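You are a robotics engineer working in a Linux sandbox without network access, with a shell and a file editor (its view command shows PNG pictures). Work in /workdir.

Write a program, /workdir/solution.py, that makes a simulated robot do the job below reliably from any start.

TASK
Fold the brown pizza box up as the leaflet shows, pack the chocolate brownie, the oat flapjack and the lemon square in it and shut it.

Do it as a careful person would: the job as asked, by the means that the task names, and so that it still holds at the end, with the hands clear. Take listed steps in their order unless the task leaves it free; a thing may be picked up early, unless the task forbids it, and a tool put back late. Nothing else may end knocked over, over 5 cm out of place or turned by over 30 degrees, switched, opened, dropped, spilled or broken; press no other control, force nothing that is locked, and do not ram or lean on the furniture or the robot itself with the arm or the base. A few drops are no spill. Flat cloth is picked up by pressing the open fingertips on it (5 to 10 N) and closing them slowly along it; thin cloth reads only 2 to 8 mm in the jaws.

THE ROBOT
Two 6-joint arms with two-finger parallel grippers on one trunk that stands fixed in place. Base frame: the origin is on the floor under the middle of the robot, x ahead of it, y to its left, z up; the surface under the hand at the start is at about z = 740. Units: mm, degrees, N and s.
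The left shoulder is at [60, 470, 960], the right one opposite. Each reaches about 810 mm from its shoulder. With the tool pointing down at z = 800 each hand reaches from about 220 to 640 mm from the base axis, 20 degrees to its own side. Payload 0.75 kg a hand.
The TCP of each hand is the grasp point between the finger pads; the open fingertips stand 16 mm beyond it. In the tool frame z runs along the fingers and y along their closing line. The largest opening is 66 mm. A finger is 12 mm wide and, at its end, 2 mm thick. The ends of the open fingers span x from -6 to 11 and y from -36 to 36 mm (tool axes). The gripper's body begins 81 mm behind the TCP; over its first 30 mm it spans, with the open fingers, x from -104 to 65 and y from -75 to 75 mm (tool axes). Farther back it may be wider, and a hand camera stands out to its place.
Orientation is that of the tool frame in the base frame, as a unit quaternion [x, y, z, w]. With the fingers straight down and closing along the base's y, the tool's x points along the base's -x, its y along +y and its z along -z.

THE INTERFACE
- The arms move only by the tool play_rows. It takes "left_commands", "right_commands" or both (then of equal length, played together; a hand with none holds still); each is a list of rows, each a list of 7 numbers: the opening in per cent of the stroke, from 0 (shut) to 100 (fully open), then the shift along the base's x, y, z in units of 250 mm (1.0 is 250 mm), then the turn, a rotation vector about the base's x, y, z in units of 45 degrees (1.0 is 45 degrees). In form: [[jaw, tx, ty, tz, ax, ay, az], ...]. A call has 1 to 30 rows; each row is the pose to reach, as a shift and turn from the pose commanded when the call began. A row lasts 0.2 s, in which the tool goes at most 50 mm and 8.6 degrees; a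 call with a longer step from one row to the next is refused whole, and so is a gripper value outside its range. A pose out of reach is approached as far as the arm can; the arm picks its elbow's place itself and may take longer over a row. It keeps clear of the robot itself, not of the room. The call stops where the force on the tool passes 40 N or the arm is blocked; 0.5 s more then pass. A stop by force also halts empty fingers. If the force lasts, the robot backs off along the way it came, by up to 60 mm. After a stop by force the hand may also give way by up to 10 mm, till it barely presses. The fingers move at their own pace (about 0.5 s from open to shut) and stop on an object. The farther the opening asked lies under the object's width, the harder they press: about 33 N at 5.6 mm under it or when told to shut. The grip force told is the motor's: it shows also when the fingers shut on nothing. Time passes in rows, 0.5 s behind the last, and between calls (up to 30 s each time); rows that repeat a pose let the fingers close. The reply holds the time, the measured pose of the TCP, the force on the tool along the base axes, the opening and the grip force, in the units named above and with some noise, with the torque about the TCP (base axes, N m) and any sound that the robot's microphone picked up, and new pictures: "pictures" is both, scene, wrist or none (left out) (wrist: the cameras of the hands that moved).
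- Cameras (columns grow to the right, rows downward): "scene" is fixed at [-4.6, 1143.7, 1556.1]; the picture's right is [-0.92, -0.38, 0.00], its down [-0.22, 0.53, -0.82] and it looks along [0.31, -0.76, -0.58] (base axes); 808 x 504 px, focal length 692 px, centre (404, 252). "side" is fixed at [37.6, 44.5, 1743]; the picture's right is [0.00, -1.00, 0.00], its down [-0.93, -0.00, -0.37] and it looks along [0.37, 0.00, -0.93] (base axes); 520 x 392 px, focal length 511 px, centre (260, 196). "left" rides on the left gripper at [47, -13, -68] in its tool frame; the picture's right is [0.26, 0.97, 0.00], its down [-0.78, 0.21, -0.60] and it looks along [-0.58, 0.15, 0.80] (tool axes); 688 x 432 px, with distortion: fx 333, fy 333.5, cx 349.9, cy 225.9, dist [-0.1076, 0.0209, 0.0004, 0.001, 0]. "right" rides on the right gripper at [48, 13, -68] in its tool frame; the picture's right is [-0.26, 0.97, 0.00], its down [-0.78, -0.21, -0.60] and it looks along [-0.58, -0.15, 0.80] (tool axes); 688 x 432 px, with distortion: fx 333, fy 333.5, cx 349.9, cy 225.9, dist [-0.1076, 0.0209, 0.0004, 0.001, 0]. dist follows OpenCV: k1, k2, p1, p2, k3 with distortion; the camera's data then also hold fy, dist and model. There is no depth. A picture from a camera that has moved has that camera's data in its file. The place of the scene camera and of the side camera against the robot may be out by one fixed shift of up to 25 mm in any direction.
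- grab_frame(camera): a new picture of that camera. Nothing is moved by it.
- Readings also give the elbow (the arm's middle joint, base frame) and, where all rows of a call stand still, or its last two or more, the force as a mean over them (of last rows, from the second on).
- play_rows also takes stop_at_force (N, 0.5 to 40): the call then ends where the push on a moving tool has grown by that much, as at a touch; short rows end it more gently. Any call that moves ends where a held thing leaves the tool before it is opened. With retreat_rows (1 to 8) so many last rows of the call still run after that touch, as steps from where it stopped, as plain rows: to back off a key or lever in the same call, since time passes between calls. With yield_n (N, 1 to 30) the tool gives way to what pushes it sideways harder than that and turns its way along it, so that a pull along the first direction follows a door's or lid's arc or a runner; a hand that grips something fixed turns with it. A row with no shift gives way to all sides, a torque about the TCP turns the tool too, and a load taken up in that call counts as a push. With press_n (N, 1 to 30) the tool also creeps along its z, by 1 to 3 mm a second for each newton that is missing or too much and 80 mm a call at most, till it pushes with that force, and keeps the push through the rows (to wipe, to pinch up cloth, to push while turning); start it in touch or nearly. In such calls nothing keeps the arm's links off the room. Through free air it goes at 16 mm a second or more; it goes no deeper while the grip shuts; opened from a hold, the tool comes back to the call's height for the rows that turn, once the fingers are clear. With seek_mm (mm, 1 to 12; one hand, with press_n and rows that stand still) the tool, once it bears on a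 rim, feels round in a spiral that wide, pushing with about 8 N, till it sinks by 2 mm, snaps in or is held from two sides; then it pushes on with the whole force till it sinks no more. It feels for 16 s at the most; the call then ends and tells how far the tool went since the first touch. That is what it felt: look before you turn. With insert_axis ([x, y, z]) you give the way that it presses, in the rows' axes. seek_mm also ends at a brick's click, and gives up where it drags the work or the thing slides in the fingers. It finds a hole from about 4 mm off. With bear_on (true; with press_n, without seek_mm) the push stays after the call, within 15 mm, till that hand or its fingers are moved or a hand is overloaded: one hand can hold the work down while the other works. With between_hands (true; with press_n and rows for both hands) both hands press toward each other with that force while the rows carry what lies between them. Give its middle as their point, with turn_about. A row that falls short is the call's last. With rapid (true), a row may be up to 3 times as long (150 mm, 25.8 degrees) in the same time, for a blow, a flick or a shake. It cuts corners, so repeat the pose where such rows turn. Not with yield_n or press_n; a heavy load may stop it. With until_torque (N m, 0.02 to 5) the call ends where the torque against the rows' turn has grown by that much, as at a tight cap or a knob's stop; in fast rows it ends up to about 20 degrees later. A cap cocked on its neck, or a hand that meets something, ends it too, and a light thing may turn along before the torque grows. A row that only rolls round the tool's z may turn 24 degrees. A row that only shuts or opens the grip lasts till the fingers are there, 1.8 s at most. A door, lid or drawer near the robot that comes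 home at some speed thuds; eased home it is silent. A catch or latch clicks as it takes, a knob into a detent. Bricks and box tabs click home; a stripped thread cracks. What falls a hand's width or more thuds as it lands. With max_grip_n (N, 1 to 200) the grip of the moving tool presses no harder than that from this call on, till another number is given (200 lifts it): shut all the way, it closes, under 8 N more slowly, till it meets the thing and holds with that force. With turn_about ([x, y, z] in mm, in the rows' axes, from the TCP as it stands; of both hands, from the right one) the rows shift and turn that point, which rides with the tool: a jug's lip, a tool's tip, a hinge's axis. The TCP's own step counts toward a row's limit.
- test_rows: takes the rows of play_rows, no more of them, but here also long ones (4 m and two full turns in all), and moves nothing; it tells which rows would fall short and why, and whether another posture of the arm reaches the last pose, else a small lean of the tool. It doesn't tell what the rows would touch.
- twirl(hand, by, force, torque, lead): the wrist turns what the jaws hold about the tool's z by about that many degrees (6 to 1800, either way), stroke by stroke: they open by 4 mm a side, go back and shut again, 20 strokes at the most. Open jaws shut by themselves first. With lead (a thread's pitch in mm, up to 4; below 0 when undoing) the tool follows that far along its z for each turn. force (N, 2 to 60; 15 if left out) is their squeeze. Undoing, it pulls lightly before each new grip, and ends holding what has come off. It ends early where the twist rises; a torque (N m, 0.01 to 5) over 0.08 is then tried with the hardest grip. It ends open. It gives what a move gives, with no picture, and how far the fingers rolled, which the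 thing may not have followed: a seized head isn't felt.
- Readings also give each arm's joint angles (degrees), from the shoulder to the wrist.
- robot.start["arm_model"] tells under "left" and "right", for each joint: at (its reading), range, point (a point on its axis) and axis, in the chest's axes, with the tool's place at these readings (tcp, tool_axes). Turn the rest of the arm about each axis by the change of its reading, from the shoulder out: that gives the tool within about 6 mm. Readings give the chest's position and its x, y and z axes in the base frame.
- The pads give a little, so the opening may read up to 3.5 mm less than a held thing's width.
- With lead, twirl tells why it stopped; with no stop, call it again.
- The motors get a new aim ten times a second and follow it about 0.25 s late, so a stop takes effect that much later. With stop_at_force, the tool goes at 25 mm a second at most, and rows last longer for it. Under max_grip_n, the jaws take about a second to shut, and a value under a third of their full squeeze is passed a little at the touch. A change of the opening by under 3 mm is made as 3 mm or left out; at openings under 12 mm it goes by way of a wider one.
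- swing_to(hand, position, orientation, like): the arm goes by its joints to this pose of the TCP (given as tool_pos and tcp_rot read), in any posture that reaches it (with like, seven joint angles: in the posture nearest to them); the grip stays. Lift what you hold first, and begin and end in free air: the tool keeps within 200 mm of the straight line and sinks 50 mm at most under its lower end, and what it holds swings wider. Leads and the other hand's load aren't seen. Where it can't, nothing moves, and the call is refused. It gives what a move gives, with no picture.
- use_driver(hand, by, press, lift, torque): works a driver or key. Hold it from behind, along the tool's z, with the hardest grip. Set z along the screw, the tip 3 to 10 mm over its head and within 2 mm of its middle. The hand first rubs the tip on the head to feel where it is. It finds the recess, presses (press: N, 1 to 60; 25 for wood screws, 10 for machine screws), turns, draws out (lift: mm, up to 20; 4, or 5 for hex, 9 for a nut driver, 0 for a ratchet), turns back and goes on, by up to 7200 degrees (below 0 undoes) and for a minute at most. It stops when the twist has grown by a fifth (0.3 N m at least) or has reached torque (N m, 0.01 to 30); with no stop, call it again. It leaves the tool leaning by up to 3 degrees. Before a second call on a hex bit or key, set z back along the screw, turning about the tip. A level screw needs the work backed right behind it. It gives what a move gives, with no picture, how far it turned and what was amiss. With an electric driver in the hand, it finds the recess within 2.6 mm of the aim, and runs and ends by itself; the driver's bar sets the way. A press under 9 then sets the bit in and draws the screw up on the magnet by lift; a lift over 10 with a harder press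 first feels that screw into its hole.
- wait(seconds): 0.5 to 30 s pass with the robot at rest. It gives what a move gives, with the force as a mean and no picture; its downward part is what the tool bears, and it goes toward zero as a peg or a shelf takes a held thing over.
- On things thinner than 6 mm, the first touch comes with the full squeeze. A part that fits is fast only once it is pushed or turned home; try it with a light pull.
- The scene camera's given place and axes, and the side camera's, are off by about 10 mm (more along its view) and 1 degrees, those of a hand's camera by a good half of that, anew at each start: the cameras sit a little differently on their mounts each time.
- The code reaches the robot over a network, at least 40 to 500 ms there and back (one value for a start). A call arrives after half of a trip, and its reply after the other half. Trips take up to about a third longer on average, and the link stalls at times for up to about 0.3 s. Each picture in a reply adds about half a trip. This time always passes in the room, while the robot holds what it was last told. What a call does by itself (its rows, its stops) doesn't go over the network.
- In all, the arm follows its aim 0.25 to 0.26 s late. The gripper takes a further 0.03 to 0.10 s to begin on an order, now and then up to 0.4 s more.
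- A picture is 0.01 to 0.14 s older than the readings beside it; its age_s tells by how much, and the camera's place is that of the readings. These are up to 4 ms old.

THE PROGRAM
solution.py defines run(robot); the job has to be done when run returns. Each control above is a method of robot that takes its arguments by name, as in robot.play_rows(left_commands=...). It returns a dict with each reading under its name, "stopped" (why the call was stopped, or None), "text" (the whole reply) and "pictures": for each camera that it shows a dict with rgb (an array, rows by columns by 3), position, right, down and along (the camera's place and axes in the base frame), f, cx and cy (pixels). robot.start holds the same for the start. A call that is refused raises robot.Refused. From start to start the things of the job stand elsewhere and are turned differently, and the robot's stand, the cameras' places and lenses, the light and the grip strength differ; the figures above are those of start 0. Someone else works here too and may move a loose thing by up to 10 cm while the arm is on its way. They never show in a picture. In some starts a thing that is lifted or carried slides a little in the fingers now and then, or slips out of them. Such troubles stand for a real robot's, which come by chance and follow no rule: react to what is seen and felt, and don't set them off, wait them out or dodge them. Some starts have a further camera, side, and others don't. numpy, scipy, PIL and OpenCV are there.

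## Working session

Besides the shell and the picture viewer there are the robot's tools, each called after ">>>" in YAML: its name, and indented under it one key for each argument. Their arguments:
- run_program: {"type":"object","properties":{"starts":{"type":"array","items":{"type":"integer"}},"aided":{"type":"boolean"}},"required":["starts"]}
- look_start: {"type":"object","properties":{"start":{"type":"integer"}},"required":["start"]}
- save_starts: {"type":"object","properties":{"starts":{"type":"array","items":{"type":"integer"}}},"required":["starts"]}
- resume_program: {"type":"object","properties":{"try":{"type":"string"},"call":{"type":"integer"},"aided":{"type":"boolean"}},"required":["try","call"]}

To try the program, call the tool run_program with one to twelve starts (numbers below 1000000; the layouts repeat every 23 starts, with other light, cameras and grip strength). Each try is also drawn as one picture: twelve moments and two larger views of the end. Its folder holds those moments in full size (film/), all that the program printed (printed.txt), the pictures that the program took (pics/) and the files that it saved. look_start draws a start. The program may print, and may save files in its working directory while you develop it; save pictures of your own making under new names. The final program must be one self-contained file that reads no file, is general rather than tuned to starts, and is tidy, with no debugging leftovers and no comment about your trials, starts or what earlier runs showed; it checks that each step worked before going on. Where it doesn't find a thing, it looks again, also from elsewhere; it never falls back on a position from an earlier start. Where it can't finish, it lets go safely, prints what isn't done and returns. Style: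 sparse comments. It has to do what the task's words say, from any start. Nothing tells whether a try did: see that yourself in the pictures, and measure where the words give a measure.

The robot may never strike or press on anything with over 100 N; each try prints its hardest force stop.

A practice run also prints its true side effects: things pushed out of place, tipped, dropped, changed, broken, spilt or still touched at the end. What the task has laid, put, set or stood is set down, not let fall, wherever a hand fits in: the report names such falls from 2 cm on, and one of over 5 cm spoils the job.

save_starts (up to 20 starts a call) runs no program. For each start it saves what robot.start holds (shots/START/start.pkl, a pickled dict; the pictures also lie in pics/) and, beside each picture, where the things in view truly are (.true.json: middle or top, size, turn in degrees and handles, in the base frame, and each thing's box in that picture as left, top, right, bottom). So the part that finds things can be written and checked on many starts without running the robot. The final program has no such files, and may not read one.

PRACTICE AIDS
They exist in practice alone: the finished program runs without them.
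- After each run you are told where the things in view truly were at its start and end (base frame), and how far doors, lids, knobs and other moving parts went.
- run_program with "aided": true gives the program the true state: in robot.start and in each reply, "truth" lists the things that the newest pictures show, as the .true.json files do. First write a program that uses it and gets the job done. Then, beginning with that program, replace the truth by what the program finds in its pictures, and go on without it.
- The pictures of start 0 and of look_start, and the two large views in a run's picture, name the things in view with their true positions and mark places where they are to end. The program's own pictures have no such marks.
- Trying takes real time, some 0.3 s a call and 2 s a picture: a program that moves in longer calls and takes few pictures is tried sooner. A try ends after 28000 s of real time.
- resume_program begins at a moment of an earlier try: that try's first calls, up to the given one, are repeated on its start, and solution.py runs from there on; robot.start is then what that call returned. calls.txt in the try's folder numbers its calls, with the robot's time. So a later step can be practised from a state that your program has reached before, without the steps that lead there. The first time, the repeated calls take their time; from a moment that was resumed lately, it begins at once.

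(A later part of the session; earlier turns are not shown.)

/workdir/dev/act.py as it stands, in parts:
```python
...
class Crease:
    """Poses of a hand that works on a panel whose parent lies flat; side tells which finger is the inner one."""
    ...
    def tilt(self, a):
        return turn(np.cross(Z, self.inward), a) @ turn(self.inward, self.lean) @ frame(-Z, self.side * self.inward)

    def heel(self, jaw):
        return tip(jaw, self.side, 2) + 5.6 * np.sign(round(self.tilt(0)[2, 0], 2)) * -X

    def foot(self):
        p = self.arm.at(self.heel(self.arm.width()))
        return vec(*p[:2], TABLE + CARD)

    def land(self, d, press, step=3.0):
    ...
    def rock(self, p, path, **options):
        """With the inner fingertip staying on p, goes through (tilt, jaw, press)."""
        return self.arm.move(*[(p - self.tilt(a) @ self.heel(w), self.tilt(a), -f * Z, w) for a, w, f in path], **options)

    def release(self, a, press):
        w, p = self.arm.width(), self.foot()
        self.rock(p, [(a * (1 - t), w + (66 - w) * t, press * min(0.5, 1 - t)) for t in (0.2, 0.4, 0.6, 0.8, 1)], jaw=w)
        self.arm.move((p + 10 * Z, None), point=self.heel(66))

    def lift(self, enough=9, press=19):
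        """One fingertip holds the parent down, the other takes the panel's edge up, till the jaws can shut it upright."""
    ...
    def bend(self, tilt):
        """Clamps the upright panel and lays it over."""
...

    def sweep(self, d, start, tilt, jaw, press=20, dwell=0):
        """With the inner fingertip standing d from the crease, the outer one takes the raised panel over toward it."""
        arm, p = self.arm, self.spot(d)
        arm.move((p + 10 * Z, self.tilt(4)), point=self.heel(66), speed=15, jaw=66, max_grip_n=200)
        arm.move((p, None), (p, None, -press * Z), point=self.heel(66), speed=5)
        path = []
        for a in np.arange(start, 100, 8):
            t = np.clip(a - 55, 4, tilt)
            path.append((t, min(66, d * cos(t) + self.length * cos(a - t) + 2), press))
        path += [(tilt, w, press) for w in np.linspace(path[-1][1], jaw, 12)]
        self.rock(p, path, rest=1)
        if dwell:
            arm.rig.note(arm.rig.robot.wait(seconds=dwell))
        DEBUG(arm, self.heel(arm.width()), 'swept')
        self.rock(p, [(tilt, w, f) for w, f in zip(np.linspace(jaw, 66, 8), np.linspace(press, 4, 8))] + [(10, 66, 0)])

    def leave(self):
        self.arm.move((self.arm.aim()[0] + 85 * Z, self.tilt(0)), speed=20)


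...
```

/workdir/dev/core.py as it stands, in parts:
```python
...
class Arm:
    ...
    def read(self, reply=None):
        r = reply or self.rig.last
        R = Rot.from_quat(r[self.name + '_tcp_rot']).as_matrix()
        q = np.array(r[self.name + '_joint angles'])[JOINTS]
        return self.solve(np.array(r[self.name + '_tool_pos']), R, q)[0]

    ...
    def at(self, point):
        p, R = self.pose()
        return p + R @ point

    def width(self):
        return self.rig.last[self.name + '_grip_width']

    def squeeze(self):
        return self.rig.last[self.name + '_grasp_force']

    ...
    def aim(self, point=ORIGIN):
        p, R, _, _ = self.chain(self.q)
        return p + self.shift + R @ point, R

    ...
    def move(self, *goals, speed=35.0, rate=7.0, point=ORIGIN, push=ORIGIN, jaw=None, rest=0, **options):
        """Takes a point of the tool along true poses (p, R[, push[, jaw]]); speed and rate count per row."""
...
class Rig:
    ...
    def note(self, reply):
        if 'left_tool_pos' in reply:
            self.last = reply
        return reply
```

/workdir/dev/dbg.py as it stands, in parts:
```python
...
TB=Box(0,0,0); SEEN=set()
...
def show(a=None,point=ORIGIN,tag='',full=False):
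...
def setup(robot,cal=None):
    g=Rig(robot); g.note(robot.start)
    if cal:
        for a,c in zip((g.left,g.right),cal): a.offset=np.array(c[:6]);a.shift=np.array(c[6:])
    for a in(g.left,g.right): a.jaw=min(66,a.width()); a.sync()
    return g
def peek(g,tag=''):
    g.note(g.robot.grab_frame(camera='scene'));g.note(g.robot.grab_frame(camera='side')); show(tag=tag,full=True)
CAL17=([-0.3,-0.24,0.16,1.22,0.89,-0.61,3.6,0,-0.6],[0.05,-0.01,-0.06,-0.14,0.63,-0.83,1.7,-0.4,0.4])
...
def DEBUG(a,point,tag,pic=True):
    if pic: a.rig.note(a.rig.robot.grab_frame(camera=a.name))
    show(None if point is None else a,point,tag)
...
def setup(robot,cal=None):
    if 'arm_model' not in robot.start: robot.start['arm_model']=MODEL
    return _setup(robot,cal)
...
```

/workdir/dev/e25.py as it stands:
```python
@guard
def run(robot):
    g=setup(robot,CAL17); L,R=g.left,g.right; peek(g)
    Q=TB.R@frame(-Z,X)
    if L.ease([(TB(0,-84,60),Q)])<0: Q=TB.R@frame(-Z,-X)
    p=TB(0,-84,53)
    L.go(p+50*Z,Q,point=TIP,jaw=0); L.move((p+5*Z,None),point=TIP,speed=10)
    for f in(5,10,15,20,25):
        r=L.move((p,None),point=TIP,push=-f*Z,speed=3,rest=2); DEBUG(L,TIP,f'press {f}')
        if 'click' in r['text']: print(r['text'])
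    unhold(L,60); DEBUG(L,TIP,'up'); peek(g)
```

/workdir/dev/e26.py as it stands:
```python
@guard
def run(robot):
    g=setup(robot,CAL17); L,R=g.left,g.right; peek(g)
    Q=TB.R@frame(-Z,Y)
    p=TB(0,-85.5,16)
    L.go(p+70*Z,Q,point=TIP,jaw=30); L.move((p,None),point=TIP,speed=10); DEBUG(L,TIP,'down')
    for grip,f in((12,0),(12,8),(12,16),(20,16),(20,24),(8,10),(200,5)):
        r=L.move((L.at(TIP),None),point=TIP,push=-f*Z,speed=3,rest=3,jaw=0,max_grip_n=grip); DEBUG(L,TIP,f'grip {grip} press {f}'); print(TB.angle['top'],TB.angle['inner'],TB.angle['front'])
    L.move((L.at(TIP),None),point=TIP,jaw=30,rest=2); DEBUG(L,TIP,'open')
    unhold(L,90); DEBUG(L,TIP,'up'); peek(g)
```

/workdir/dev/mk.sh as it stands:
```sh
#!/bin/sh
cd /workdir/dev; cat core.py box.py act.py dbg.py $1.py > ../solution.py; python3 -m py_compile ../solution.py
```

```bash
cd /workdir; sed -i "s/DEBUG(L,TIP,f'press {f}')/DEBUG(L,TIP,f'press {f}'); print(TB.angle['top'],TB.angle['inner'],TB.angle['left side'])/" dev/e25.py; dev/mk.sh e25; tail -1 runs/045_start17/calls.txt
```

```text
392 654.7 s grab_frame
```

>>> resume_program:
  try: "045_start17"
  call: 392
  aided: true

```text
start 17: the program ran to its end; ended at 674 s after 21 calls; force stops 0; side effects: none; picture: runs/046_start17/film.png
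truly, at the start (base frame, mm): brown pizza box middle [465.0, 60.0, 741.0], turned -6.0 degrees; chocolate brownie middle [407.0, -283.0, 758.0], turned -52.0 degrees; brown pizza box inside top [465.0, 62.0, 743.0], turned -6.0 degrees; oat flapjack middle [476.0, -241.0, 757.0], turned -62.0 degrees; lemon square middle [544.0, -199.0, 757.0], turned -55.0 degrees; brown pizza box left side middle [357.0, 70.0, 741.0], turned to 0.0 degrees (shut 90.0, open 0.0); white serving board middle [476.0, -241.0, 744.0], turned -58.0 degrees; brown pizza box inner wall middle [449.0, -107.0, 741.0], turned to 0.0 degrees (shut 90.0, open 0.0); brown pizza box left back ear middle [368.0, 183.0, 741.0], turned to 0.0 degrees (shut 90.0, open 0.0); brown pizza box wall top middle [451.0, -80.0, 741.0], turned to -0.0 degrees (shut 90.0, open 0.0); brown pizza box left front ear middle [346.0, -44.0, 741.0], turned to -0.0 degrees (shut 90.0, open 0.0); brown pizza box front wall middle [454.0, -53.0, 741.0], turned to -0.0 degrees (shut 90.0, open 0.0); brown pizza box back wall middle [476.0, 173.0, 741.0], turned to -0.0 degrees (shut 90.0, open 0.0); brown pizza box left lid wing middle [389.0, 293.0, 741.0], turned to 0.0 degrees (shut 90.0, open 0.0); brown pizza box right front ear middle [561.0, -65.0, 741.0], turned to -0.0 degrees (shut 90.0, open 0.0); brown pizza box lid middle [486.0, 280.0, 741.0], turned to 0.0 degrees (shut 90.0, open 0.0)
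truly, at the end (base frame, mm): brown pizza box middle [384.0, 126.0, 742.0], turned 5.0 degrees; chocolate brownie middle [407.0, -283.0, 758.0], turned -52.0 degrees; brown pizza box inside top [384.0, 128.0, 743.0], turned 5.0 degrees; oat flapjack middle [476.0, -241.0, 757.0], turned -62.0 degrees; lemon square middle [544.0, -199.0, 757.0], turned -55.0 degrees; brown pizza box wall top middle [392.0, 41.0, 789.0], turned to 91.3 degrees (shut 90.0, open 0.0); brown pizza box inner wall middle [391.0, 44.0, 766.0], turned to 87.9 degrees (shut 90.0, open 0.0); brown pizza box front wall middle [392.0, 37.0, 766.0], turned to 89.4 degrees (shut 90.0, open 0.0); brown pizza box left side middle [300.0, 118.0, 766.0], turned to 89.3 degrees (shut 90.0, open 0.0); brown pizza box right side middle [468.0, 134.0, 766.0], turned to 89.3 degrees (shut 90.0, open 0.0); brown pizza box left back ear middle [317.0, 213.0, 766.0], turned to 76.1 degrees (shut 90.0, open 0.0); brown pizza box right back ear middle [433.0, 224.0, 766.0], turned to 75.8 degrees (shut 90.0, open 0.0); brown pizza box back wall middle [373.0, 239.0, 742.0], turned to -0.2 degrees (shut 90.0, open 0.0); white serving board middle [476.0, -241.0, 744.0], turned -58.0 degrees; brown pizza box lid middle [363.0, 347.0, 741.0], turned to 0.1 degrees (shut 90.0, open 0.0); brown pizza box left lid wing middle [265.0, 341.0, 742.0], turned to 0.1 degrees (shut 90.0, open 0.0)
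truly, parts that move: brown pizza box left side turns from 90 (shut) to 0 (open) degrees: 0 at the start, 0 to 89.3 on the way, 89.3 at the end; brown pizza box inner wall turns from 90 (shut) to 0 (open) degrees: 0 at the start, 0 to 108.3 on the way, 87.9 at the end; brown pizza box left back ear turns from 90 (shut) to 0 (open) degrees: 0 at the start, 0 to 76.1 on the way, 76.1 at the end; brown pizza box wall top turns from 90 (shut) to 0 (open) degrees: -0 at the start, -0 to 91.3 on the way, 91.3 at the end; brown pizza box left front ear turns from 90 (shut) to 0 (open) degrees: -0 at the start, -0 to -0 on the way, -0 at the end; brown pizza box front wall turns from 90 (shut) to 0 (open) degrees: -0 at the start, -0 to 89.8 on the way, 89.4 at the end; brown pizza box back wall turns from 90 (shut) to 0 (open) degrees: -0 at the start, -0.6 to -0 on the way, -0.2 at the end; brown pizza box left lid wing turns from 90 (shut) to 0 (open) degrees: 0 at the start, 0 to 0.1 on the way, 0.1 at the end
4  box 383,127,5 LS=89 RS=89 FW=90 WT=77 IW=102 LBE=76 RBE=76
!! 7 heard: click, click
8 press 5 l[ -1 -83  52] F[ 0  1 12] w0/23 WT=81 IW=98
80.6 98.5 88.7
t: 662.9
left_tool_pos: [389.2, 38.2, 807.5]
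left_tcp_rot: [0.677, 0.735, 0.01, 0.007]
left_force: [-0.2, 0.6, 12.5]
left_mean force: [-0.13, 1.1, 11.45]
left_wrist_torque: [0.18, 0.23, 0.05]
left_grip_width: 0.0
left_grasp_force: 23.2
left_joint angles: [53.1, 47.7, 0.0, 63.9, -1.4, 67.9, -31.7]
left_elbow: [216.9, 260.1, 1118.0]
right_tool_pos: [327.5, -199.6, 966.1]
right_tcp_rot: [0.012, 1.0, -0.003, -0.008]
right_force: [-3.4, -2.4, -1.7]
right_mean force: [-3.39, -3.32, -1.29]
right_wrist_torque: [0.12, -0.07, -0.01]
right_grip_width: 40.3
right_grasp_force: 0.0
right_joint angles: [45.1, 7.0, 0.0, 99.4, 0.5, 74.5, 46.3]
right_elbow: [128.0, -402.1, 1250.0]
left joints allow a turn about the tool's z of: [140.0, -200.0]
chest position: [-0.2, -0.1, 960.1]
chest axes: [[1.0, 0.0, 0.0002], [0.0, 1.0, 0.0], [-0.0002, 0.0, 1.0]]
heard: click, click
10 press 10 l[ -1 -84  52] F[ 2 -3 18] w0/23
81.2 97.9 88.7
12 press 15 l[ -2 -84  52] F[ 1 -1 20] w0/23 box 384,127,5 WT=83 IW=96
83.0 96.1 88.8
14 press 20 l[ -1 -83  51] F[-7 10 23] w0/24 WT=90 IW=89
89.8 89.4 89.2
16 press 25 l[ -1 -83  51] F[ 0 -1 32] w0/23 WT=91 IW=88
91.1 88.1 89.3
19 up l[ -2 -81 106] F[-1  1 -5] w0/23 box 384,126,5
21  box 384,126,5 LS=89 RS=89 FW=89 WT=91 IW=88 LBE=76 RBE=76
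```

```bash
cd /workdir; python3 - <<'E'
s=open('/workdir/dev/act.py').read()
s=s.replace("def sweep(self, d, start, tilt, jaw, press=20, dwell=0):","def sweep(self, d, start, tilt, jaw, press=20, dwell=0, end=None):")
s=s.replace("""        self.rock(p, path, rest=1)
""","""        if end:
            path += [(a, w, press) for a, w in np.linspace((tilt, jaw), end, 5)]
        self.rock(p, path, rest=1)
""")
open('/workdir/dev/act.py','w').write(s)
open('/workdir/dev/e27.py','w').write('''@guard
def run(robot):
    g=setup(robot,CAL17); L,R=g.left,g.right; peek(g)
    for n,places,end in(('left wing',(10,30,-10),(32,18)),('right wing',(10,30,-10),(28,16)),('flap',(0,20,-20),(24,14))):
        c=Crease(L,TB,n,places,39); c.lift(); c.bend(44); DEBUG(L,None,'bent'); c.sweep(42,68,38,22,press=18,end=end); c.leave(); DEBUG(L,None,'rest')
    peek(g)
''')
E
dev/mk.sh e27; tail -1 runs/046_start17/calls.txt
```

```text
413 673.5 s grab_frame
```

>>> resume_program:
  try: "046_start17"
  call: 413
  aided: true

```text
start 17: the program ran to its end; ended at 697 s after 16 calls; force stops 0; side effects: bake box lid is still touched; picture: runs/047_start17/film.png
truly, at the start (base frame, mm): brown pizza box middle [465.0, 60.0, 741.0], turned -6.0 degrees; chocolate brownie middle [407.0, -283.0, 758.0], turned -52.0 degrees; brown pizza box inside top [465.0, 62.0, 743.0], turned -6.0 degrees; oat flapjack middle [476.0, -241.0, 757.0], turned -62.0 degrees; lemon square middle [544.0, -199.0, 757.0], turned -55.0 degrees; brown pizza box left side middle [357.0, 70.0, 741.0], turned to 0.0 degrees (shut 90.0, open 0.0); white serving board middle [476.0, -241.0, 744.0], turned -58.0 degrees; brown pizza box inner wall middle [449.0, -107.0, 741.0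], turned to 0.0 degrees (shut 90.0, open 0.0); brown pizza box left back ear middle [368.0, 183.0, 741.0], turned to 0.0 degrees (shut 90.0, open 0.0); brown pizza box wall top middle [451.0, -80.0, 741.0], turned to -0.0 degrees (shut 90.0, open 0.0); brown pizza box left front ear middle [346.0, -44.0, 741.0], turned to -0.0 degrees (shut 90.0, open 0.0); brown pizza box front wall middle [454.0, -53.0, 741.0], turned to -0.0 degrees (shut 90.0, open 0.0); brown pizza box back wall middle [476.0, 173.0, 741.0], turned to -0.0 degrees (shut 90.0, open 0.0); brown pizza box left lid wing middle [389.0, 293.0, 741.0], turned to 0.0 degrees (shut 90.0, open 0.0); brown pizza box right front ear middle [561.0, -65.0, 741.0], turned to -0.0 degrees (shut 90.0, open 0.0); brown pizza box lid middle [486.0, 280.0, 741.0], turned to 0.0 degrees (shut 90.0, open 0.0)
truly, at the end (base frame, mm): brown pizza box middle [379.0, 128.0, 742.0], turned 6.0 degrees; chocolate brownie middle [407.0, -283.0, 758.0], turned -52.0 degrees; brown pizza box inside top [379.0, 130.0, 743.0], turned 6.0 degrees; oat flapjack middle [476.0, -241.0, 757.0], turned -62.0 degrees; lemon square middle [544.0, -199.0, 757.0], turned -55.0 degrees; brown pizza box left lid wing middle [257.0, 341.0, 742.0], turned to 0.2 degrees (shut 90.0, open 0.0); brown pizza box lid middle [355.0, 348.0, 741.0], turned to 0.0 degrees (shut 90.0, open 0.0); brown pizza box left back ear middle [311.0, 214.0, 766.0], turned to 76.1 degrees (shut 90.0, open 0.0); brown pizza box back wall middle [367.0, 241.0, 741.0], turned to -0.0 degrees (shut 90.0, open 0.0); brown pizza box lid flap middle [343.0, 451.0, 742.0], turned to 0.1 degrees (shut 90.0, open 0.0); brown pizza box right back ear middle [427.0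, 227.0, 766.0], turned to 75.8 degrees (shut 90.0, open 0.0); brown pizza box right lid wing middle [452.0, 362.0, 742.0], turned to 0.1 degrees (shut 90.0, open 0.0); brown pizza box left side middle [295.0, 119.0, 766.0], turned to 89.3 degrees (shut 90.0, open 0.0); white serving board middle [476.0, -241.0, 744.0], turned -58.0 degrees; brown pizza box right side middle [463.0, 138.0, 766.0], turned to 89.3 degrees (shut 90.0, open 0.0); brown pizza box wall top middle [389.0, 43.0, 789.0], turned to 91.2 degrees (shut 90.0, open 0.0)
truly, parts that move: brown pizza box left side turns from 90 (shut) to 0 (open) degrees: 0 at the start, 0 to 89.3 on the way, 89.3 at the end; brown pizza box inner wall turns from 90 (shut) to 0 (open) degrees: 0 at the start, 0 to 102.1 on the way, 87.9 at the end; brown pizza box left back ear turns from 90 (shut) to 0 (open) degrees: 0 at the start, 0 to 76.1 on the way, 76.1 at the end; brown pizza box wall top turns from 90 (shut) to 0 (open) degrees: -0 at the start, -0 to 91.3 on the way, 91.2 at the end; brown pizza box left front ear turns from 90 (shut) to 0 (open) degrees: -0 at the start, -0 to -0 on the way, -0 at the end; brown pizza box front wall turns from 90 (shut) to 0 (open) degrees: -0 at the start, -0 to 89.6 on the way, 89.4 at the end; brown pizza box back wall turns from 90 (shut) to 0 (open) degrees: -0 at the start, -0.6 to -0 on the way, -0 at the end; brown pizza box left lid wing turns from 90 (shut) to 0 (open) degrees: 0 at the start, 0 to 0.4 on the way, 0.2 at the end
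4  box 384,126,5 LS=89 RS=89 FW=89 WT=91 IW=88 LBE=76 RBE=76
left wing 26 -10 0 1
6 rest
11 stroke 57.8 l[-67 213   6] F[-6  2  2] w16/0 box 379,128,6
14 rest
TROUBLE the left hand was stopped: row 10 (row 10: the arm would meet the robot's body; short by 4.0 mm and 1.0 degrees)
```

```bash
cd /workdir; sed -i 's/^    for n,places,end/    place(L,420,110,0,5)\n    for n,places,end/' dev/e27.py; dev/mk.sh e27
```

```text
(no output)
```

>>> resume_program:
  try: "046_start17"
  call: 413
  aided: true

```text
start 17: the program ran to its end; ended at 809 s after 90 calls; force stops 0; side effects: bake box lid is still touched; picture: runs/048_start17/film.png
truly, at the start (base frame, mm): brown pizza box middle [465.0, 60.0, 741.0], turned -6.0 degrees; chocolate brownie middle [407.0, -283.0, 758.0], turned -52.0 degrees; brown pizza box inside top [465.0, 62.0, 743.0], turned -6.0 degrees; oat flapjack middle [476.0, -241.0, 757.0], turned -62.0 degrees; lemon square middle [544.0, -199.0, 757.0], turned -55.0 degrees; brown pizza box left side middle [357.0, 70.0, 741.0], turned to 0.0 degrees (shut 90.0, open 0.0); white serving board middle [476.0, -241.0, 744.0], turned -58.0 degrees; brown pizza box inner wall middle [449.0, -107.0, 741.0], turned to 0.0 degrees (shut 90.0, open 0.0); brown pizza box left back ear middle [368.0, 183.0, 741.0], turned to 0.0 degrees (shut 90.0, open 0.0); brown pizza box wall top middle [451.0, -80.0, 741.0], turned to -0.0 degrees (shut 90.0, open 0.0); brown pizza box left front ear middle [346.0, -44.0, 741.0], turned to -0.0 degrees (shut 90.0, open 0.0); brown pizza box front wall middle [454.0, -53.0, 741.0], turned to -0.0 degrees (shut 90.0, open 0.0); brown pizza box back wall middle [476.0, 173.0, 741.0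], turned to -0.0 degrees (shut 90.0, open 0.0); brown pizza box left lid wing middle [389.0, 293.0, 741.0], turned to 0.0 degrees (shut 90.0, open 0.0); brown pizza box right front ear middle [561.0, -65.0, 741.0], turned to -0.0 degrees (shut 90.0, open 0.0); brown pizza box lid middle [486.0, 280.0, 741.0], turned to 0.0 degrees (shut 90.0, open 0.0)
truly, at the end (base frame, mm): brown pizza box middle [396.0, 119.0, 742.0], turned 9.0 degrees; chocolate brownie middle [407.0, -283.0, 758.0], turned -52.0 degrees; brown pizza box inside top [396.0, 121.0, 743.0], turned 9.0 degrees; oat flapjack middle [476.0, -241.0, 757.0], turned -62.0 degrees; lemon square middle [544.0, -199.0, 757.0], turned -55.0 degrees; brown pizza box left lid wing middle [264.0, 326.0, 742.0], turned to 0.2 degrees (shut 90.0, open 0.0); brown pizza box lid middle [362.0, 338.0, 741.0], turned to 0.0 degrees (shut 90.0, open 0.0); brown pizza box lid flap middle [345.0, 440.0, 742.0], turned to 0.1 degrees (shut 90.0, open 0.0); brown pizza box left back ear middle [324.0, 201.0, 766.0], turned to 76.1 degrees (shut 90.0, open 0.0); brown pizza box back wall middle [378.0, 231.0, 742.0], turned to -0.0 degrees (shut 90.0, open 0.0); brown pizza box right lid wing middle [458.0, 356.0, 742.0], turned to 0.1 degrees (shut 90.0, open 0.0); brown pizza box right back ear middle [439.0, 220.0, 766.0], turned to 75.8 degrees (shut 90.0, open 0.0); brown pizza box left side middle [313.0, 106.0, 766.0], turned to 89.3 degrees (shut 90.0, open 0.0); white serving board middle [476.0, -241.0, 744.0], turned -58.0 degrees; brown pizza box wall top middle [410.0, 34.0, 789.0], turned to 91.2 degrees (shut 90.0, open 0.0); brown pizza box right side middle [479.0, 132.0, 766.0], turned to 89.3 degrees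 (shut 90.0, open 0.0)
truly, parts that move: brown pizza box left side turns from 90 (shut) to 0 (open) degrees: 0 at the start, 0 to 89.3 on the way, 89.3 at the end; brown pizza box inner wall turns from 90 (shut) to 0 (open) degrees: 0 at the start, 0 to 87.9 on the way, 87.9 at the end; brown pizza box left back ear turns from 90 (shut) to 0 (open) degrees: 0 at the start, 0 to 76.1 on the way, 76.1 at the end; brown pizza box wall top turns from 90 (shut) to 0 (open) degrees: -0 at the start, -0 to 91.3 on the way, 91.2 at the end; brown pizza box left front ear turns from 90 (shut) to 0 (open) degrees: -0 at the start, -0 to -0 on the way, -0 at the end; brown pizza box front wall turns from 90 (shut) to 0 (open) degrees: -0 at the start, -0 to 89.4 on the way, 89.4 at the end; brown pizza box back wall turns from 90 (shut) to 0 (open) degrees: -0 at the start, -0.2 to -0 on the way, -0 at the end; brown pizza box left lid wing turns from 90 (shut) to 0 (open) degrees: 0 at the start, 0 to 0.2 on the way, 0.2 at the end
4  box 384,126,5 LS=89 RS=89 FW=89 WT=91 IW=88 LBE=76 RBE=76
6  box 384,126,5 LS=89 RS=89 FW=89 WT=91 IW=88 LBE=76 RBE=76
14  box 419,111,1 LS=89 RS=89 FW=89 WT=91 IW=88 LBE=76 RBE=76
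left wing 25 30 0 -1
17 rest
23 stroke 54.1 l[-68 253   4] F[-7  2  3] w13/0 box 415,113,2
26 rest box 416,113,2
33 stroke 55.4 l[-67 252   5] F[-7  2  3] w14/0 box 412,114,3
36 rest box 413,114,3
41 stroke 54.5 l[-70 252   6] F[-6  2  2] w9/0 box 409,115,4
44 rest box 410,115,4
50 stroke 55.8 l[-67 251   5] F[-7  3  1] w13/0 box 406,116,5
53 rest box 408,115,4
59 stroke 59.1 l[-63 251   5] F[-6  2  3] w18/0 box 405,117,6
62 rest box 405,116,6
68 stroke 54.8 l[-70 252   7] F[-6  3  3] w9/0 box 402,118,7
71 rest box 402,117,7
76 stroke 55.1 l[-67 253   6] F[-7  3  4] w14/0 box 399,118,8
79 rest
85 stroke 56.4 l[-66 254   6] F[-6  3  2] w16/0 box 396,119,9
88 rest
TROUBLE the left hand was stopped: row 9 (row 9: the arm would meet the robot's body; short by 4.0 mm and 1.0 degrees)
```

```bash
cd /workdir; cat > dev/e28.py <<'E'
@guard
def run(robot):
    g=setup(robot,CAL17); L,R=g.left,g.right; peek(g)
    for n,places in(('left wing',(10,)),('right wing',(10,)),('flap',(0,))):
      c=Crease(L,TB,n,places,39); press=20
      for step,grip,shift in((3,10.5,4.5),(3,15,4.5),(3.5,15,4.5),(3,20,4.5)):
            g.note(robot.grab_frame(camera='left'))
            c.land(18,press,step); F=-press*Z
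            L.move((L.aim()[0]+shift*c.inward,None),push=F,jaw=0,max_grip_n=grip,rest=2); w=L.width()
            h=c.heel(w); out=f"{step} {grip}: {w:.0f}/{L.squeeze():.0f} z{L.at(h)[2]-740:.1f},{L.at(h*(1,-1,1))[2]-740:.1f} F{g.last['left_force'][2]:.0f}"
            p=c.foot()+c.inward
            for part in((-1,.8,2.6),(4.4,6.2,8)):
                L.move(*[(p-c.tilt(a)@h,c.tilt(a)) for a in part],push=F,pictures='wrist'); h1=c.heel(L.width())
                out+=f" > {L.width():.0f}/{L.squeeze():.0f} z{L.at(h1)[2]-740:.1f},{L.at(h1*(1,-1,1))[2]-740:.1f} F{g.last['left_force'][2]:.0f} a{TB.angle[n]:.0f}"
            print(out); c.release(8,press)
      c.leave()
    show(full=True)
E
dev/mk.sh e28
```

```text
(no output)
```

>>> resume_program:
  try: "048_start17"
  call: 427
  aided: true

```text
start 17: the program ran to its end; ended at 848 s after 109 calls; force stops 0; side effects: none; picture: runs/049_start17/film.png
truly, at the start (base frame, mm): brown pizza box middle [465.0, 60.0, 741.0], turned -6.0 degrees; chocolate brownie middle [407.0, -283.0, 758.0], turned -52.0 degrees; brown pizza box inside top [465.0, 62.0, 743.0], turned -6.0 degrees; oat flapjack middle [476.0, -241.0, 757.0], turned -62.0 degrees; lemon square middle [544.0, -199.0, 757.0], turned -55.0 degrees; brown pizza box left side middle [357.0, 70.0, 741.0], turned to 0.0 degrees (shut 90.0, open 0.0); white serving board middle [476.0, -241.0, 744.0], turned -58.0 degrees; brown pizza box inner wall middle [449.0, -107.0, 741.0], turned to 0.0 degrees (shut 90.0, open 0.0); brown pizza box left back ear middle [368.0, 183.0, 741.0], turned to 0.0 degrees (shut 90.0, open 0.0); brown pizza box wall top middle [451.0, -80.0, 741.0], turned to -0.0 degrees (shut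 90.0, open 0.0); brown pizza box left front ear middle [346.0, -44.0, 741.0], turned to -0.0 degrees (shut 90.0, open 0.0); brown pizza box front wall middle [454.0, -53.0, 741.0], turned to -0.0 degrees (shut 90.0, open 0.0); brown pizza box back wall middle [476.0, 173.0, 741.0], turned to -0.0 degrees (shut 90.0, open 0.0); brown pizza box left lid wing middle [389.0, 293.0, 741.0], turned to 0.0 degrees (shut 90.0, open 0.0); brown pizza box right front ear middle [561.0, -65.0, 741.0], turned to -0.0 degrees (shut 90.0, open 0.0); brown pizza box lid middle [486.0, 280.0, 741.0], turned to 0.0 degrees (shut 90.0, open 0.0)
truly, at the end (base frame, mm): brown pizza box middle [414.0, 105.0, 742.0], turned 6.0 degrees; chocolate brownie middle [407.0, -283.0, 758.0], turned -52.0 degrees; brown pizza box inside top [414.0, 107.0, 743.0], turned 6.0 degrees; oat flapjack middle [476.0, -241.0, 757.0], turned -62.0 degrees; lemon square middle [544.0, -199.0, 757.0], turned -55.0 degrees; brown pizza box lid flap middle [380.0, 428.0, 742.0], turned to 0.1 degrees (shut 90.0, open 0.0); brown pizza box lid middle [391.0, 325.0, 741.0], turned to 0.0 degrees (shut 90.0, open 0.0); brown pizza box right lid wing middle [488.0, 338.0, 742.0], turned to 0.1 degrees (shut 90.0, open 0.0); brown pizza box left lid wing middle [293.0, 318.0, 742.0], turned to 0.2 degrees (shut 90.0, open 0.0); brown pizza box back wall middle [402.0, 217.0, 742.0], turned to -0.0 degrees (shut 90.0, open 0.0); brown pizza box right back ear middle [462.0, 203.0, 766.0], turned to 75.8 degrees (shut 90.0, open 0.0); brown pizza box left back ear middle [347.0, 190.0, 766.0], turned to 76.1 degrees (shut 90.0, open 0.0); white serving board middle [476.0, -241.0, 744.0], turned -58.0 degrees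; brown pizza box wall top middle [423.0, 19.0, 789.0], turned to 91.2 degrees (shut 90.0, open 0.0); brown pizza box front wall middle [423.0, 16.0, 766.0], turned to 89.4 degrees (shut 90.0, open 0.0); brown pizza box inner wall middle [422.0, 23.0, 766.0], turned to 87.9 degrees (shut 90.0, open 0.0)
truly, parts that move: brown pizza box left side turns from 90 (shut) to 0 (open) degrees: 0 at the start, 0 to 89.3 on the way, 89.3 at the end; brown pizza box inner wall turns from 90 (shut) to 0 (open) degrees: 0 at the start, 0 to 87.9 on the way, 87.9 at the end; brown pizza box left back ear turns from 90 (shut) to 0 (open) degrees: 0 at the start, 0 to 76.1 on the way, 76.1 at the end; brown pizza box wall top turns from 90 (shut) to 0 (open) degrees: -0 at the start, -0 to 91.3 on the way, 91.2 at the end; brown pizza box left front ear turns from 90 (shut) to 0 (open) degrees: -0 at the start, -0 to -0 on the way, -0 at the end; brown pizza box front wall turns from 90 (shut) to 0 (open) degrees: -0 at the start, -0 to 89.4 on the way, 89.4 at the end; brown pizza box back wall turns from 90 (shut) to 0 (open) degrees: -0 at the start, -0.2 to -0 on the way, -0 at the end; brown pizza box left lid wing turns from 90 (shut) to 0 (open) degrees: 0 at the start, 0 to 14.9 on the way, 0.2 at the end
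4  box 419,111,1 LS=89 RS=89 FW=89 WT=91 IW=88 LBE=76 RBE=76
left wing 24 10 0 -1
3 10.5: 54/7 z2.7,0.2 F26 > 54/9 z2.6,5.3 F26 a7 > 53/8 z2.6,10.7 F24 a15
3 15: 54/13 z2.7,0.4 F23 > 54/16 z2.5,5.5 F20 a7 > 54/14 z2.8,11.1 F21 a15
3.5 15: 51/13 z2.7,-0.0 F28 > 50/16 z2.6,5.2 F22 a7 > 50/15 z2.5,10.1 F23 a14
3 20: 53/18 z2.7,0.6 F25 > 53/17 z2.8,5.5 F20 a7 > 52/18 z2.4,10.4 F23 a15
right wing 25 10 -8 -1
3 10.5: 59/9 z2.8,0.7 F15 > 59/8 z3.0,6.1 F15 a7 > 58/8 z2.7,11.3 F15 a15
3 15: 56/14 z2.7,0.6 F14 > 48/8 z2.8,5.6 F11 a7 > 24/0 z2.8,6.4 F15 a0
3.5 15: 55/11 z2.9,0.3 F12 > 40/7 z3.2,5.7 F10 a7 > 36/16 z3.0,8.6 F11 a11
3 20: 53/8 z3.2,1.3 F10 > 35/12 z3.2,5.1 F10 a7 > 1/4 z2.6,3.2 F14 a0
flap 29 0 0 -1
3 10.5: 54/9 z2.6,0.1 F25 > 54/9 z2.6,4.9 F24 a7 > 54/9 z2.5,10.5 F20 a15
3 15: 54/14 z2.7,0.1 F25 > 54/16 z2.9,5.6 F21 a8 > 54/14 z2.6,10.4 F25 a15
3.5 15: 49/13 z2.6,-0.1 F27 > 48/16 z2.7,5.1 F21 a7 > 48/14 z2.5,9.6 F23 a14
3 20: 54/20 z2.6,0.1 F24 > 49/19 z2.7,5.1 F20 a7 > 49/18 z2.7,10.1 F22 a14
109  box 414,105,6 LS=89 RS=89 FW=89 WT=91 IW=88 LBE=76 RBE=76
```

```bash
cd /workdir; cat > dev/e28.py <<'E'
@guard
def run(robot):
    g=setup(robot,CAL17); L,R=g.left,g.right; peek(g)
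    for n,places in(('left wing',(30,)),('right wing',(10,)),('flap',(0,))):
      c=Crease(L,TB,n,places,39); press=20
      for step,grip,shift in((3,10.5,4.5),(3,13,4.5)):
            g.note(robot.grab_frame(camera='left'))
            c.land(18,press,step); F=-press*Z
            L.move((L.aim()[0]+shift*c.inward,None),push=F,jaw=0,max_grip_n=grip,rest=2); w=L.width()
            h=c.heel(w); out=f"{step} {grip}: {w:.0f}/{L.squeeze():.0f} z{L.at(h)[2]-740:.1f},{L.at(h*(1,-1,1))[2]-740:.1f} F{g.last['left_force'][2]:.0f}"
            p=c.foot()+c.inward
            for part in((-1,.8,2.6,4.4,6.2,8),(10,12,15),(18,21,24),(27,30,33,36,40)):
                L.move(*[(p-c.tilt(a)@c.heel(w-a/8),c.tilt(a)) for a in part],push=F,pictures='wrist'); h1=c.heel(L.width())
                out+=f" > {L.width():.0f}/{L.squeeze():.0f} z{L.at(h1)[2]-740:.1f} F{g.last['left_force'][2]:.0f} a{TB.angle[n]:.0f}"
            print(out); c.release(40,press)
      c.leave()
    show(full=True)
E
dev/mk.sh e28
```

```text
(no output)
```

>>> resume_program:
  try: "048_start17"
  call: 427
  aided: true

```text
start 17: the program ran to its end; ended at 810 s after 73 calls; force stops 0; side effects: none; picture: runs/050_start17/film.png
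truly, at the start (base frame, mm): brown pizza box middle [465.0, 60.0, 741.0], turned -6.0 degrees; chocolate brownie middle [407.0, -283.0, 758.0], turned -52.0 degrees; brown pizza box inside top [465.0, 62.0, 743.0], turned -6.0 degrees; oat flapjack middle [476.0, -241.0, 757.0], turned -62.0 degrees; lemon square middle [544.0, -199.0, 757.0], turned -55.0 degrees; brown pizza box left side middle [357.0, 70.0, 741.0], turned to 0.0 degrees (shut 90.0, open 0.0); white serving board middle [476.0, -241.0, 744.0], turned -58.0 degrees; brown pizza box inner wall middle [449.0, -107.0, 741.0], turned to 0.0 degrees (shut 90.0, open 0.0); brown pizza box left back ear middle [368.0, 183.0, 741.0], turned to 0.0 degrees (shut 90.0, open 0.0); brown pizza box wall top middle [451.0, -80.0, 741.0], turned to -0.0 degrees (shut 90.0, open 0.0); brown pizza box left front ear middle [346.0, -44.0, 741.0], turned to -0.0 degrees (shut 90.0, open 0.0); brown pizza box front wall middle [454.0, -53.0, 741.0], turned to -0.0 degrees (shut 90.0, open 0.0); brown pizza box back wall middle [476.0, 173.0, 741.0], turned to -0.0 degrees (shut 90.0, open 0.0); brown pizza box left lid wing middle [389.0, 293.0, 741.0], turned to 0.0 degrees (shut 90.0, open 0.0); brown pizza box right front ear middle [561.0, -65.0, 741.0], turned to -0.0 degrees (shut 90.0, open 0.0); brown pizza box lid middle [486.0, 280.0, 741.0], turned to 0.0 degrees (shut 90.0, open 0.0)
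truly, at the end (base frame, mm): brown pizza box middle [416.0, 126.0, 742.0], turned 3.0 degrees; chocolate brownie middle [407.0, -283.0, 758.0], turned -52.0 degrees; brown pizza box inside top [416.0, 128.0, 743.0], turned 3.0 degrees; oat flapjack middle [476.0, -241.0, 757.0], turned -62.0 degrees; lemon square middle [544.0, -199.0, 757.0], turned -55.0 degrees; brown pizza box lid flap middle [401.0, 446.0, 754.0], turned to 37.9 degrees (shut 90.0, open 0.0); brown pizza box lid middle [405.0, 347.0, 741.0], turned to 0.0 degrees (shut 90.0, open 0.0); brown pizza box left lid wing middle [307.0, 346.0, 743.0], turned to 5.2 degrees (shut 90.0, open 0.0); brown pizza box right lid wing middle [503.0, 355.0, 742.0], turned to 0.1 degrees (shut 90.0, open 0.0); brown pizza box back wall middle [411.0, 239.0, 741.0], turned to -0.0 degrees (shut 90.0, open 0.0); brown pizza box right back ear middle [470.0, 221.0, 766.0], turned to 75.8 degrees (shut 90.0, open 0.0); brown pizza box left back ear middle [354.0, 215.0, 766.0], turned to 76.1 degrees (shut 90.0, open 0.0); white serving board middle [476.0, -241.0, 744.0], turned -58.0 degrees; brown pizza box wall top middle [420.0, 40.0, 789.0], turned to 91.2 degrees (shut 90.0, open 0.0); brown pizza box front wall middle [420.0, 37.0, 766.0], turned to 89.4 degrees (shut 90.0, open 0.0); brown pizza box inner wall middle [420.0, 44.0, 766.0], turned to 87.9 degrees (shut 90.0, open 0.0)
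truly, parts that move: brown pizza box left side turns from 90 (shut) to 0 (open) degrees: 0 at the start, 0 to 89.3 on the way, 89.3 at the end; brown pizza box inner wall turns from 90 (shut) to 0 (open) degrees: 0 at the start, 0 to 87.9 on the way, 87.9 at the end; brown pizza box left back ear turns from 90 (shut) to 0 (open) degrees: 0 at the start, 0 to 76.1 on the way, 76.1 at the end; brown pizza box wall top turns from 90 (shut) to 0 (open) degrees: -0 at the start, -0 to 91.2 on the way, 91.2 at the end; brown pizza box left front ear turns from 90 (shut) to 0 (open) degrees: -0 at the start, -0 to 89.6 on the way, 89.6 at the end; brown pizza box front wall turns from 90 (shut) to 0 (open) degrees: -0 at the start, -0 to 89.4 on the way, 89.4 at the end; brown pizza box back wall turns from 90 (shut) to 0 (open) degrees: -0 at the start, -0 to -0 on the way, -0 at the end; brown pizza box left lid wing turns from 90 (shut) to 0 (open) degrees: 0 at the start, 0 to 14.9 on the way, 5.2 at the end
4  box 419,111,1 LS=89 RS=89 FW=89 WT=91 IW=88 LFE=90 LBE=76 RBE=76
left wing 25 30 0 -1
3 10.5: 54/8 z2.3,-0.3 F23 > 42/1 z2.6 F14 a0 > 24/0 z2.8 F6 a0 > 0/2 z5.6 F1 a0 > 0/2 z8.2 F3 a0
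3 13: 54/12 z2.5,-0.1 F25 > 54/10 z2.6 F23 a15 > 52/0 z2.5 F15 a15 > 24/0 z2.8 F7 a5 > 0/0 z8.3 F2 a5
right wing 29 10 -8 -1
3 10.5: 58/9 z2.9,0.7 F16 > 57/8 z2.8 F13 a15 > 34/1 z2.4 F16 a0 > 0/13 z4.5 F2 a0 > 0/13 z2.9 F4 a0
3 13: 58/10 z2.9,0.4 F14 > 36/2 z2.6 F19 a0 > 11/1 z2.7 F12 a0 > 0/2 z2.8 F1 a0 > 0/1 z2.7 F3 a0
flap 29 0 0 -1
3 10.5: 55/4 z2.7,-0.1 F26 > 54/9 z2.7 F27 a15 > 54/10 z2.5 F27 a25 > 52/10 z2.7 F23 a37 > 45/6 z3.0 F24 a56
3 13: 51/6 z2.6,0.1 F29 > 48/13 z2.7 F26 a42 > 36/9 z2.7 F22 a51 > 31/11 z2.9 F19 a58 > 27/11 z5.0 F19 a78
73  box 416,126,3 LS=89 RS=89 FW=89 WT=91 IW=88 FL=38 LW=5 LFE=90 LBE=76 RBE=76
```

```bash
cd /workdir; cat > dev/e28.py <<'E'
@guard
def run(robot):
    g=setup(robot,CAL17); L,R=g.left,g.right; peek(g)
    for n,places in(('left wing',(30,)),('right wing',(10,)),('flap',(0,))):
      c=Crease(L,TB,n,places,39); press=24
      for step,grip,shift in((3,24,3.5),(3,24,3.5)):
            g.note(robot.grab_frame(camera='left'))
            c.land(20,press,step); F=-press*Z
            L.move((L.aim()[0]+shift*c.inward,None),push=F,jaw=0,max_grip_n=8,rest=2); w=L.width()
            h=c.heel(w); out=f"{step} {grip}: {w:.0f}/{L.squeeze():.0f} z{L.at(h)[2]-740:.1f},{L.at(h*(1,-1,1))[2]-740:.1f} F{g.last['left_force'][2]:.0f}"
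            p=c.foot()+c.inward
            for part in(((-2.6,4),(-1,4),(1,4),(3,4)),((5.5,7),(8,7),(11,7)),((14,10),(17,10),(20,10)),((24,13),(28,13),(32,16),(36,16),(40,19))):
                L.move(*[(p-c.inward*max(0,u-4-a/8)-c.tilt(a)@c.heel(w-u+3),c.tilt(a),F,w-u) for a,u in part],jaw=w-part[0][1],pictures='wrist',max_grip_n=grip); h1=c.heel(L.width())
                out+=f" > {L.width():.0f}/{L.squeeze():.0f} z{L.at(h1)[2]-740:.1f} F{g.last['left_force'][2]:.0f} a{TB.angle[n]:.0f}"
            print(out); c.release(40,press); DEBUG(L,None,'rest')
      c.leave()
    show(full=True)
E
dev/mk.sh e28
```

```text
(no output)
```

>>> resume_program:
  try: "048_start17"
  call: 427
  aided: true

```text
start 17: the program ran to its end; ended at 710 s after 15 calls; force stops 1, the hardest at 40 N; side effects: bake box lid is still touched; picture: runs/051_start17/film.png
truly, at the start (base frame, mm): brown pizza box middle [465.0, 60.0, 741.0], turned -6.0 degrees; chocolate brownie middle [407.0, -283.0, 758.0], turned -52.0 degrees; brown pizza box inside top [465.0, 62.0, 743.0], turned -6.0 degrees; oat flapjack middle [476.0, -241.0, 757.0], turned -62.0 degrees; lemon square middle [544.0, -199.0, 757.0], turned -55.0 degrees; brown pizza box left side middle [357.0, 70.0, 741.0], turned to 0.0 degrees (shut 90.0, open 0.0); white serving board middle [476.0, -241.0, 744.0], turned -58.0 degrees; brown pizza box inner wall middle [449.0, -107.0, 741.0], turned to 0.0 degrees (shut 90.0, open 0.0); brown pizza box left back ear middle [368.0, 183.0, 741.0], turned to 0.0 degrees (shut 90.0, open 0.0); brown pizza box wall top middle [451.0, -80.0, 741.0], turned to -0.0 degrees (shut 90.0, open 0.0); brown pizza box left front ear middle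 [346.0, -44.0, 741.0], turned to -0.0 degrees (shut 90.0, open 0.0); brown pizza box front wall middle [454.0, -53.0, 741.0], turned to -0.0 degrees (shut 90.0, open 0.0); brown pizza box back wall middle [476.0, 173.0, 741.0], turned to -0.0 degrees (shut 90.0, open 0.0); brown pizza box left lid wing middle [389.0, 293.0, 741.0], turned to 0.0 degrees (shut 90.0, open 0.0); brown pizza box right front ear middle [561.0, -65.0, 741.0], turned to -0.0 degrees (shut 90.0, open 0.0); brown pizza box lid middle [486.0, 280.0, 741.0], turned to 0.0 degrees (shut 90.0, open 0.0)
truly, at the end (base frame, mm): brown pizza box middle [421.0, 109.0, 742.0], turned -1.0 degrees; chocolate brownie middle [407.0, -283.0, 758.0], turned -52.0 degrees; brown pizza box inside top [421.0, 111.0, 743.0], turned -1.0 degrees; oat flapjack middle [476.0, -241.0, 757.0], turned -62.0 degrees; lemon square middle [544.0, -199.0, 757.0], turned -55.0 degrees; brown pizza box left lid wing middle [326.0, 335.0, 744.0], turned to 9.0 degrees (shut 90.0, open 0.0); brown pizza box lid middle [424.0, 331.0, 741.0], turned to 0.0 degrees (shut 90.0, open 0.0); brown pizza box lid flap middle [425.0, 434.0, 742.0], turned to 0.2 degrees (shut 90.0, open 0.0); brown pizza box left back ear middle [364.0, 202.0, 766.0], turned to 76.1 degrees (shut 90.0, open 0.0); brown pizza box back wall middle [423.0, 223.0, 742.0], turned to -0.0 degrees (shut 90.0, open 0.0); brown pizza box right lid wing middle [522.0, 333.0, 742.0], turned to 0.1 degrees (shut 90.0, open 0.0); brown pizza box right back ear middle [481.0, 201.0, 766.0], turned to 75.8 degrees (shut 90.0, open 0.0); brown pizza box left side middle [337.0, 110.0, 766.0], turned to 89.3 degrees (shut 90.0, open 0.0); white serving board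 middle [476.0, -241.0, 744.0], turned -58.0 degrees; brown pizza box wall top middle [420.0, 23.0, 789.0], turned to 91.2 degrees (shut 90.0, open 0.0); brown pizza box right side middle [506.0, 108.0, 766.0], turned to 89.3 degrees (shut 90.0, open 0.0)
truly, parts that move: brown pizza box left side turns from 90 (shut) to 0 (open) degrees: 0 at the start, 0 to 89.3 on the way, 89.3 at the end; brown pizza box inner wall turns from 90 (shut) to 0 (open) degrees: 0 at the start, 0 to 87.9 on the way, 87.9 at the end; brown pizza box left back ear turns from 90 (shut) to 0 (open) degrees: 0 at the start, 0 to 76.1 on the way, 76.1 at the end; brown pizza box wall top turns from 90 (shut) to 0 (open) degrees: -0 at the start, -0 to 91.2 on the way, 91.2 at the end; brown pizza box left front ear turns from 90 (shut) to 0 (open) degrees: -0 at the start, -0 to 89.6 on the way, 89.6 at the end; brown pizza box front wall turns from 90 (shut) to 0 (open) degrees: -0 at the start, -0 to 89.4 on the way, 89.4 at the end; brown pizza box back wall turns from 90 (shut) to 0 (open) degrees: -0 at the start, -0 to -0 on the way, -0 at the end; brown pizza box left lid wing turns from 90 (shut) to 0 (open) degrees: 0 at the start, 0 to 30.1 on the way, 9 at the end
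4  box 419,111,1 LS=89 RS=89 FW=89 WT=91 IW=88 LFE=90 LBE=76 RBE=76
left wing 25 30 0 -1
TROUBLE the left hand was stopped: stopped in row 2 (left hand): the force on the tool passed its limit at 40 N (the readings are from after the stop); the commanded pose is now the measured one
```

```bash
cd /workdir; python3 - <<'E'
import pickle,numpy as np
L=pickle.load(open('runs/051_start17/log.pkl','rb'))
for r in L[8:]:
    if 'left_force' in r: print(r['left_force'],r['left_grip_width'],r['left_grasp_force'],r['left_tool_pos'])
E
sed -i 's/press=24/press=20/' dev/e28.py; dev/mk.sh e28
```

```text
[2.1, -1.8, 2.6] 65.7 0.0 [320.9, 363.0, 768.0]
[1.6, 0.6, 29.4] 65.3 0.0 [320.3, 363.6, 757.2]
[-9.3, 3.3, 30.8] 56.1 9.7 [324.0, 363.8, 756.9]
[-9.5, 2.4, 27.0] 55.8 13.1 [325.9, 364.5, 759.9]
[-12.0, 2.7, 28.5] 51.2 5.5 [327.2, 365.6, 762.5]
[-9.5, 1.8, 26.2] 50.2 12.4 [331.2, 366.3, 765.0]
[1.0, -0.3, 4.6] 45.9 0.0 [330.0, 366.1, 764.8]
[2.6, -1.0, 2.7] 46.2 0.0 [329.9, 366.0, 764.9]
```

>>> resume_program:
  try: "048_start17"
  call: 427
  aided: true

```text
start 17: the program ran to its end; ended at 804 s after 78 calls; force stops 0; side effects: none; picture: runs/052_start17/film.png
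truly, at the start (base frame, mm): brown pizza box middle [465.0, 60.0, 741.0], turned -6.0 degrees; chocolate brownie middle [407.0, -283.0, 758.0], turned -52.0 degrees; brown pizza box inside top [465.0, 62.0, 743.0], turned -6.0 degrees; oat flapjack middle [476.0, -241.0, 757.0], turned -62.0 degrees; lemon square middle [544.0, -199.0, 757.0], turned -55.0 degrees; brown pizza box left side middle [357.0, 70.0, 741.0], turned to 0.0 degrees (shut 90.0, open 0.0); white serving board middle [476.0, -241.0, 744.0], turned -58.0 degrees; brown pizza box inner wall middle [449.0, -107.0, 741.0], turned to 0.0 degrees (shut 90.0, open 0.0); brown pizza box left back ear middle [368.0, 183.0, 741.0], turned to 0.0 degrees (shut 90.0, open 0.0); brown pizza box wall top middle [451.0, -80.0, 741.0], turned to -0.0 degrees (shut 90.0, open 0.0); brown pizza box left front ear middle [346.0, -44.0, 741.0], turned to -0.0 degrees (shut 90.0, open 0.0); brown pizza box front wall middle [454.0, -53.0, 741.0], turned to -0.0 degrees (shut 90.0, open 0.0); brown pizza box back wall middle [476.0, 173.0, 741.0], turned to -0.0 degrees (shut 90.0, open 0.0); brown pizza box left lid wing middle [389.0, 293.0, 741.0], turned to 0.0 degrees (shut 90.0, open 0.0); brown pizza box right front ear middle [561.0, -65.0, 741.0], turned to -0.0 degrees (shut 90.0, open 0.0); brown pizza box lid middle [486.0, 280.0, 741.0], turned to 0.0 degrees (shut 90.0, open 0.0)
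truly, at the end (base frame, mm): brown pizza box middle [422.0, 117.0, 742.0], turned 1.0 degrees; chocolate brownie middle [407.0, -283.0, 758.0], turned -52.0 degrees; brown pizza box inside top [422.0, 119.0, 743.0], turned 1.0 degrees; oat flapjack middle [476.0, -241.0, 757.0], turned -62.0 degrees; lemon square middle [544.0, -199.0, 757.0], turned -55.0 degrees; brown pizza box lid flap middle [416.0, 442.0, 742.0], turned to 0.1 degrees (shut 90.0, open 0.0); brown pizza box lid middle [418.0, 339.0, 741.0], turned to 0.0 degrees (shut 90.0, open 0.0); brown pizza box right lid wing middle [516.0, 344.0, 742.0], turned to 0.4 degrees (shut 90.0, open 0.0); brown pizza box left lid wing middle [320.0, 340.0, 742.0], turned to 1.8 degrees (shut 90.0, open 0.0); brown pizza box back wall middle [420.0, 231.0, 742.0], turned to -0.0 degrees (shut 90.0, open 0.0); brown pizza box right back ear middle [479.0, 211.0, 766.0], turned to 75.8 degrees (shut 90.0, open 0.0); brown pizza box left back ear middle [362.0, 208.0, 766.0], turned to 76.1 degrees (shut 90.0, open 0.0); white serving board middle [476.0, -241.0, 744.0], turned -58.0 degrees; brown pizza box wall top middle [424.0, 31.0, 789.0], turned to 91.2 degrees (shut 90.0, open 0.0); brown pizza box front wall middle [424.0, 28.0, 766.0], turned to 89.4 degrees (shut 90.0, open 0.0); brown pizza box inner wall middle [424.0, 35.0, 766.0], turned to 87.9 degrees (shut 90.0, open 0.0)
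truly, parts that move: brown pizza box left side turns from 90 (shut) to 0 (open) degrees: 0 at the start, 0 to 89.3 on the way, 89.3 at the end; brown pizza box inner wall turns from 90 (shut) to 0 (open) degrees: 0 at the start, 0 to 87.9 on the way, 87.9 at the end; brown pizza box left back ear turns from 90 (shut) to 0 (open) degrees: 0 at the start, 0 to 76.1 on the way, 76.1 at the end; brown pizza box wall top turns from 90 (shut) to 0 (open) degrees: -0 at the start, -0 to 91.2 on the way, 91.2 at the end; brown pizza box left front ear turns from 90 (shut) to 0 (open) degrees: -0 at the start, -0 to 89.6 on the way, 89.6 at the end; brown pizza box front wall turns from 90 (shut) to 0 (open) degrees: -0 at the start, -0 to 89.4 on the way, 89.4 at the end; brown pizza box back wall turns from 90 (shut) to 0 (open) degrees: -0 at the start, -0.1 to -0 on the way, -0 at the end; brown pizza box left lid wing turns from 90 (shut) to 0 (open) degrees: 0 at the start, 0 to 8 on the way, 1.8 at the end
4  box 419,111,1 LS=89 RS=89 FW=89 WT=91 IW=88 LFE=90 LBE=76 RBE=76
left wing 25 30 0 -1
3 24: 56/9 z2.5,0.4 F25 > 56/12 z2.8 F26 a8 > 48/0 z2.4 F22 a0 > 46/0 z2.5 F22 a0 > 35/0 z2.5 F21 a0
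18 rest
3 24: 56/8 z2.4,-0.1 F26 > 55/12 z2.7 F25 a8 > 49/0 z2.7 F22 a2 > 44/0 z2.5 F20 a2 > 38/0 z2.5 F21 a2
29 rest LW=2
right wing 26 10 -8 -1
3 24: 61/8 z3.0,0.5 F11 > 60/9 z3.0 F13 a7 > 54/0 z2.9 F12 a0 > 50/0 z2.5 F15 a0 > 41/0 z2.1 F30 a0
42 rest box 421,111,0
3 24: 57/9 z3.1,0.6 F14 > 57/13 z2.8 F15 a8 > 50/0 z2.8 F13 a0 > 46/0 z2.7 F14 a0 > 37/0 z2.0 F30 a0
53 rest box 421,111,1
flap 27 0 0 -1
3 24: 62/5 z2.8,-0.2 F31 > 58/0 z2.9 F15 a0 > 55/0 z2.5 F23 a0 > 51/0 z2.5 F22 a0 > 44/0 z2.5 F24 a0
66 rest box 422,114,1
3 24: 62/7 z2.7,-0.2 F30 > 58/0 z3.0 F15 a0 > 54/0 z2.6 F24 a0 > 51/0 z2.5 F21 a0 > 45/0 z2.4 F25 a0
77 rest box 422,117,1
78  box 422,117,1 LS=89 RS=89 FW=89 WT=91 IW=88 LW=2 LFE=90 LBE=76 RBE=76
```

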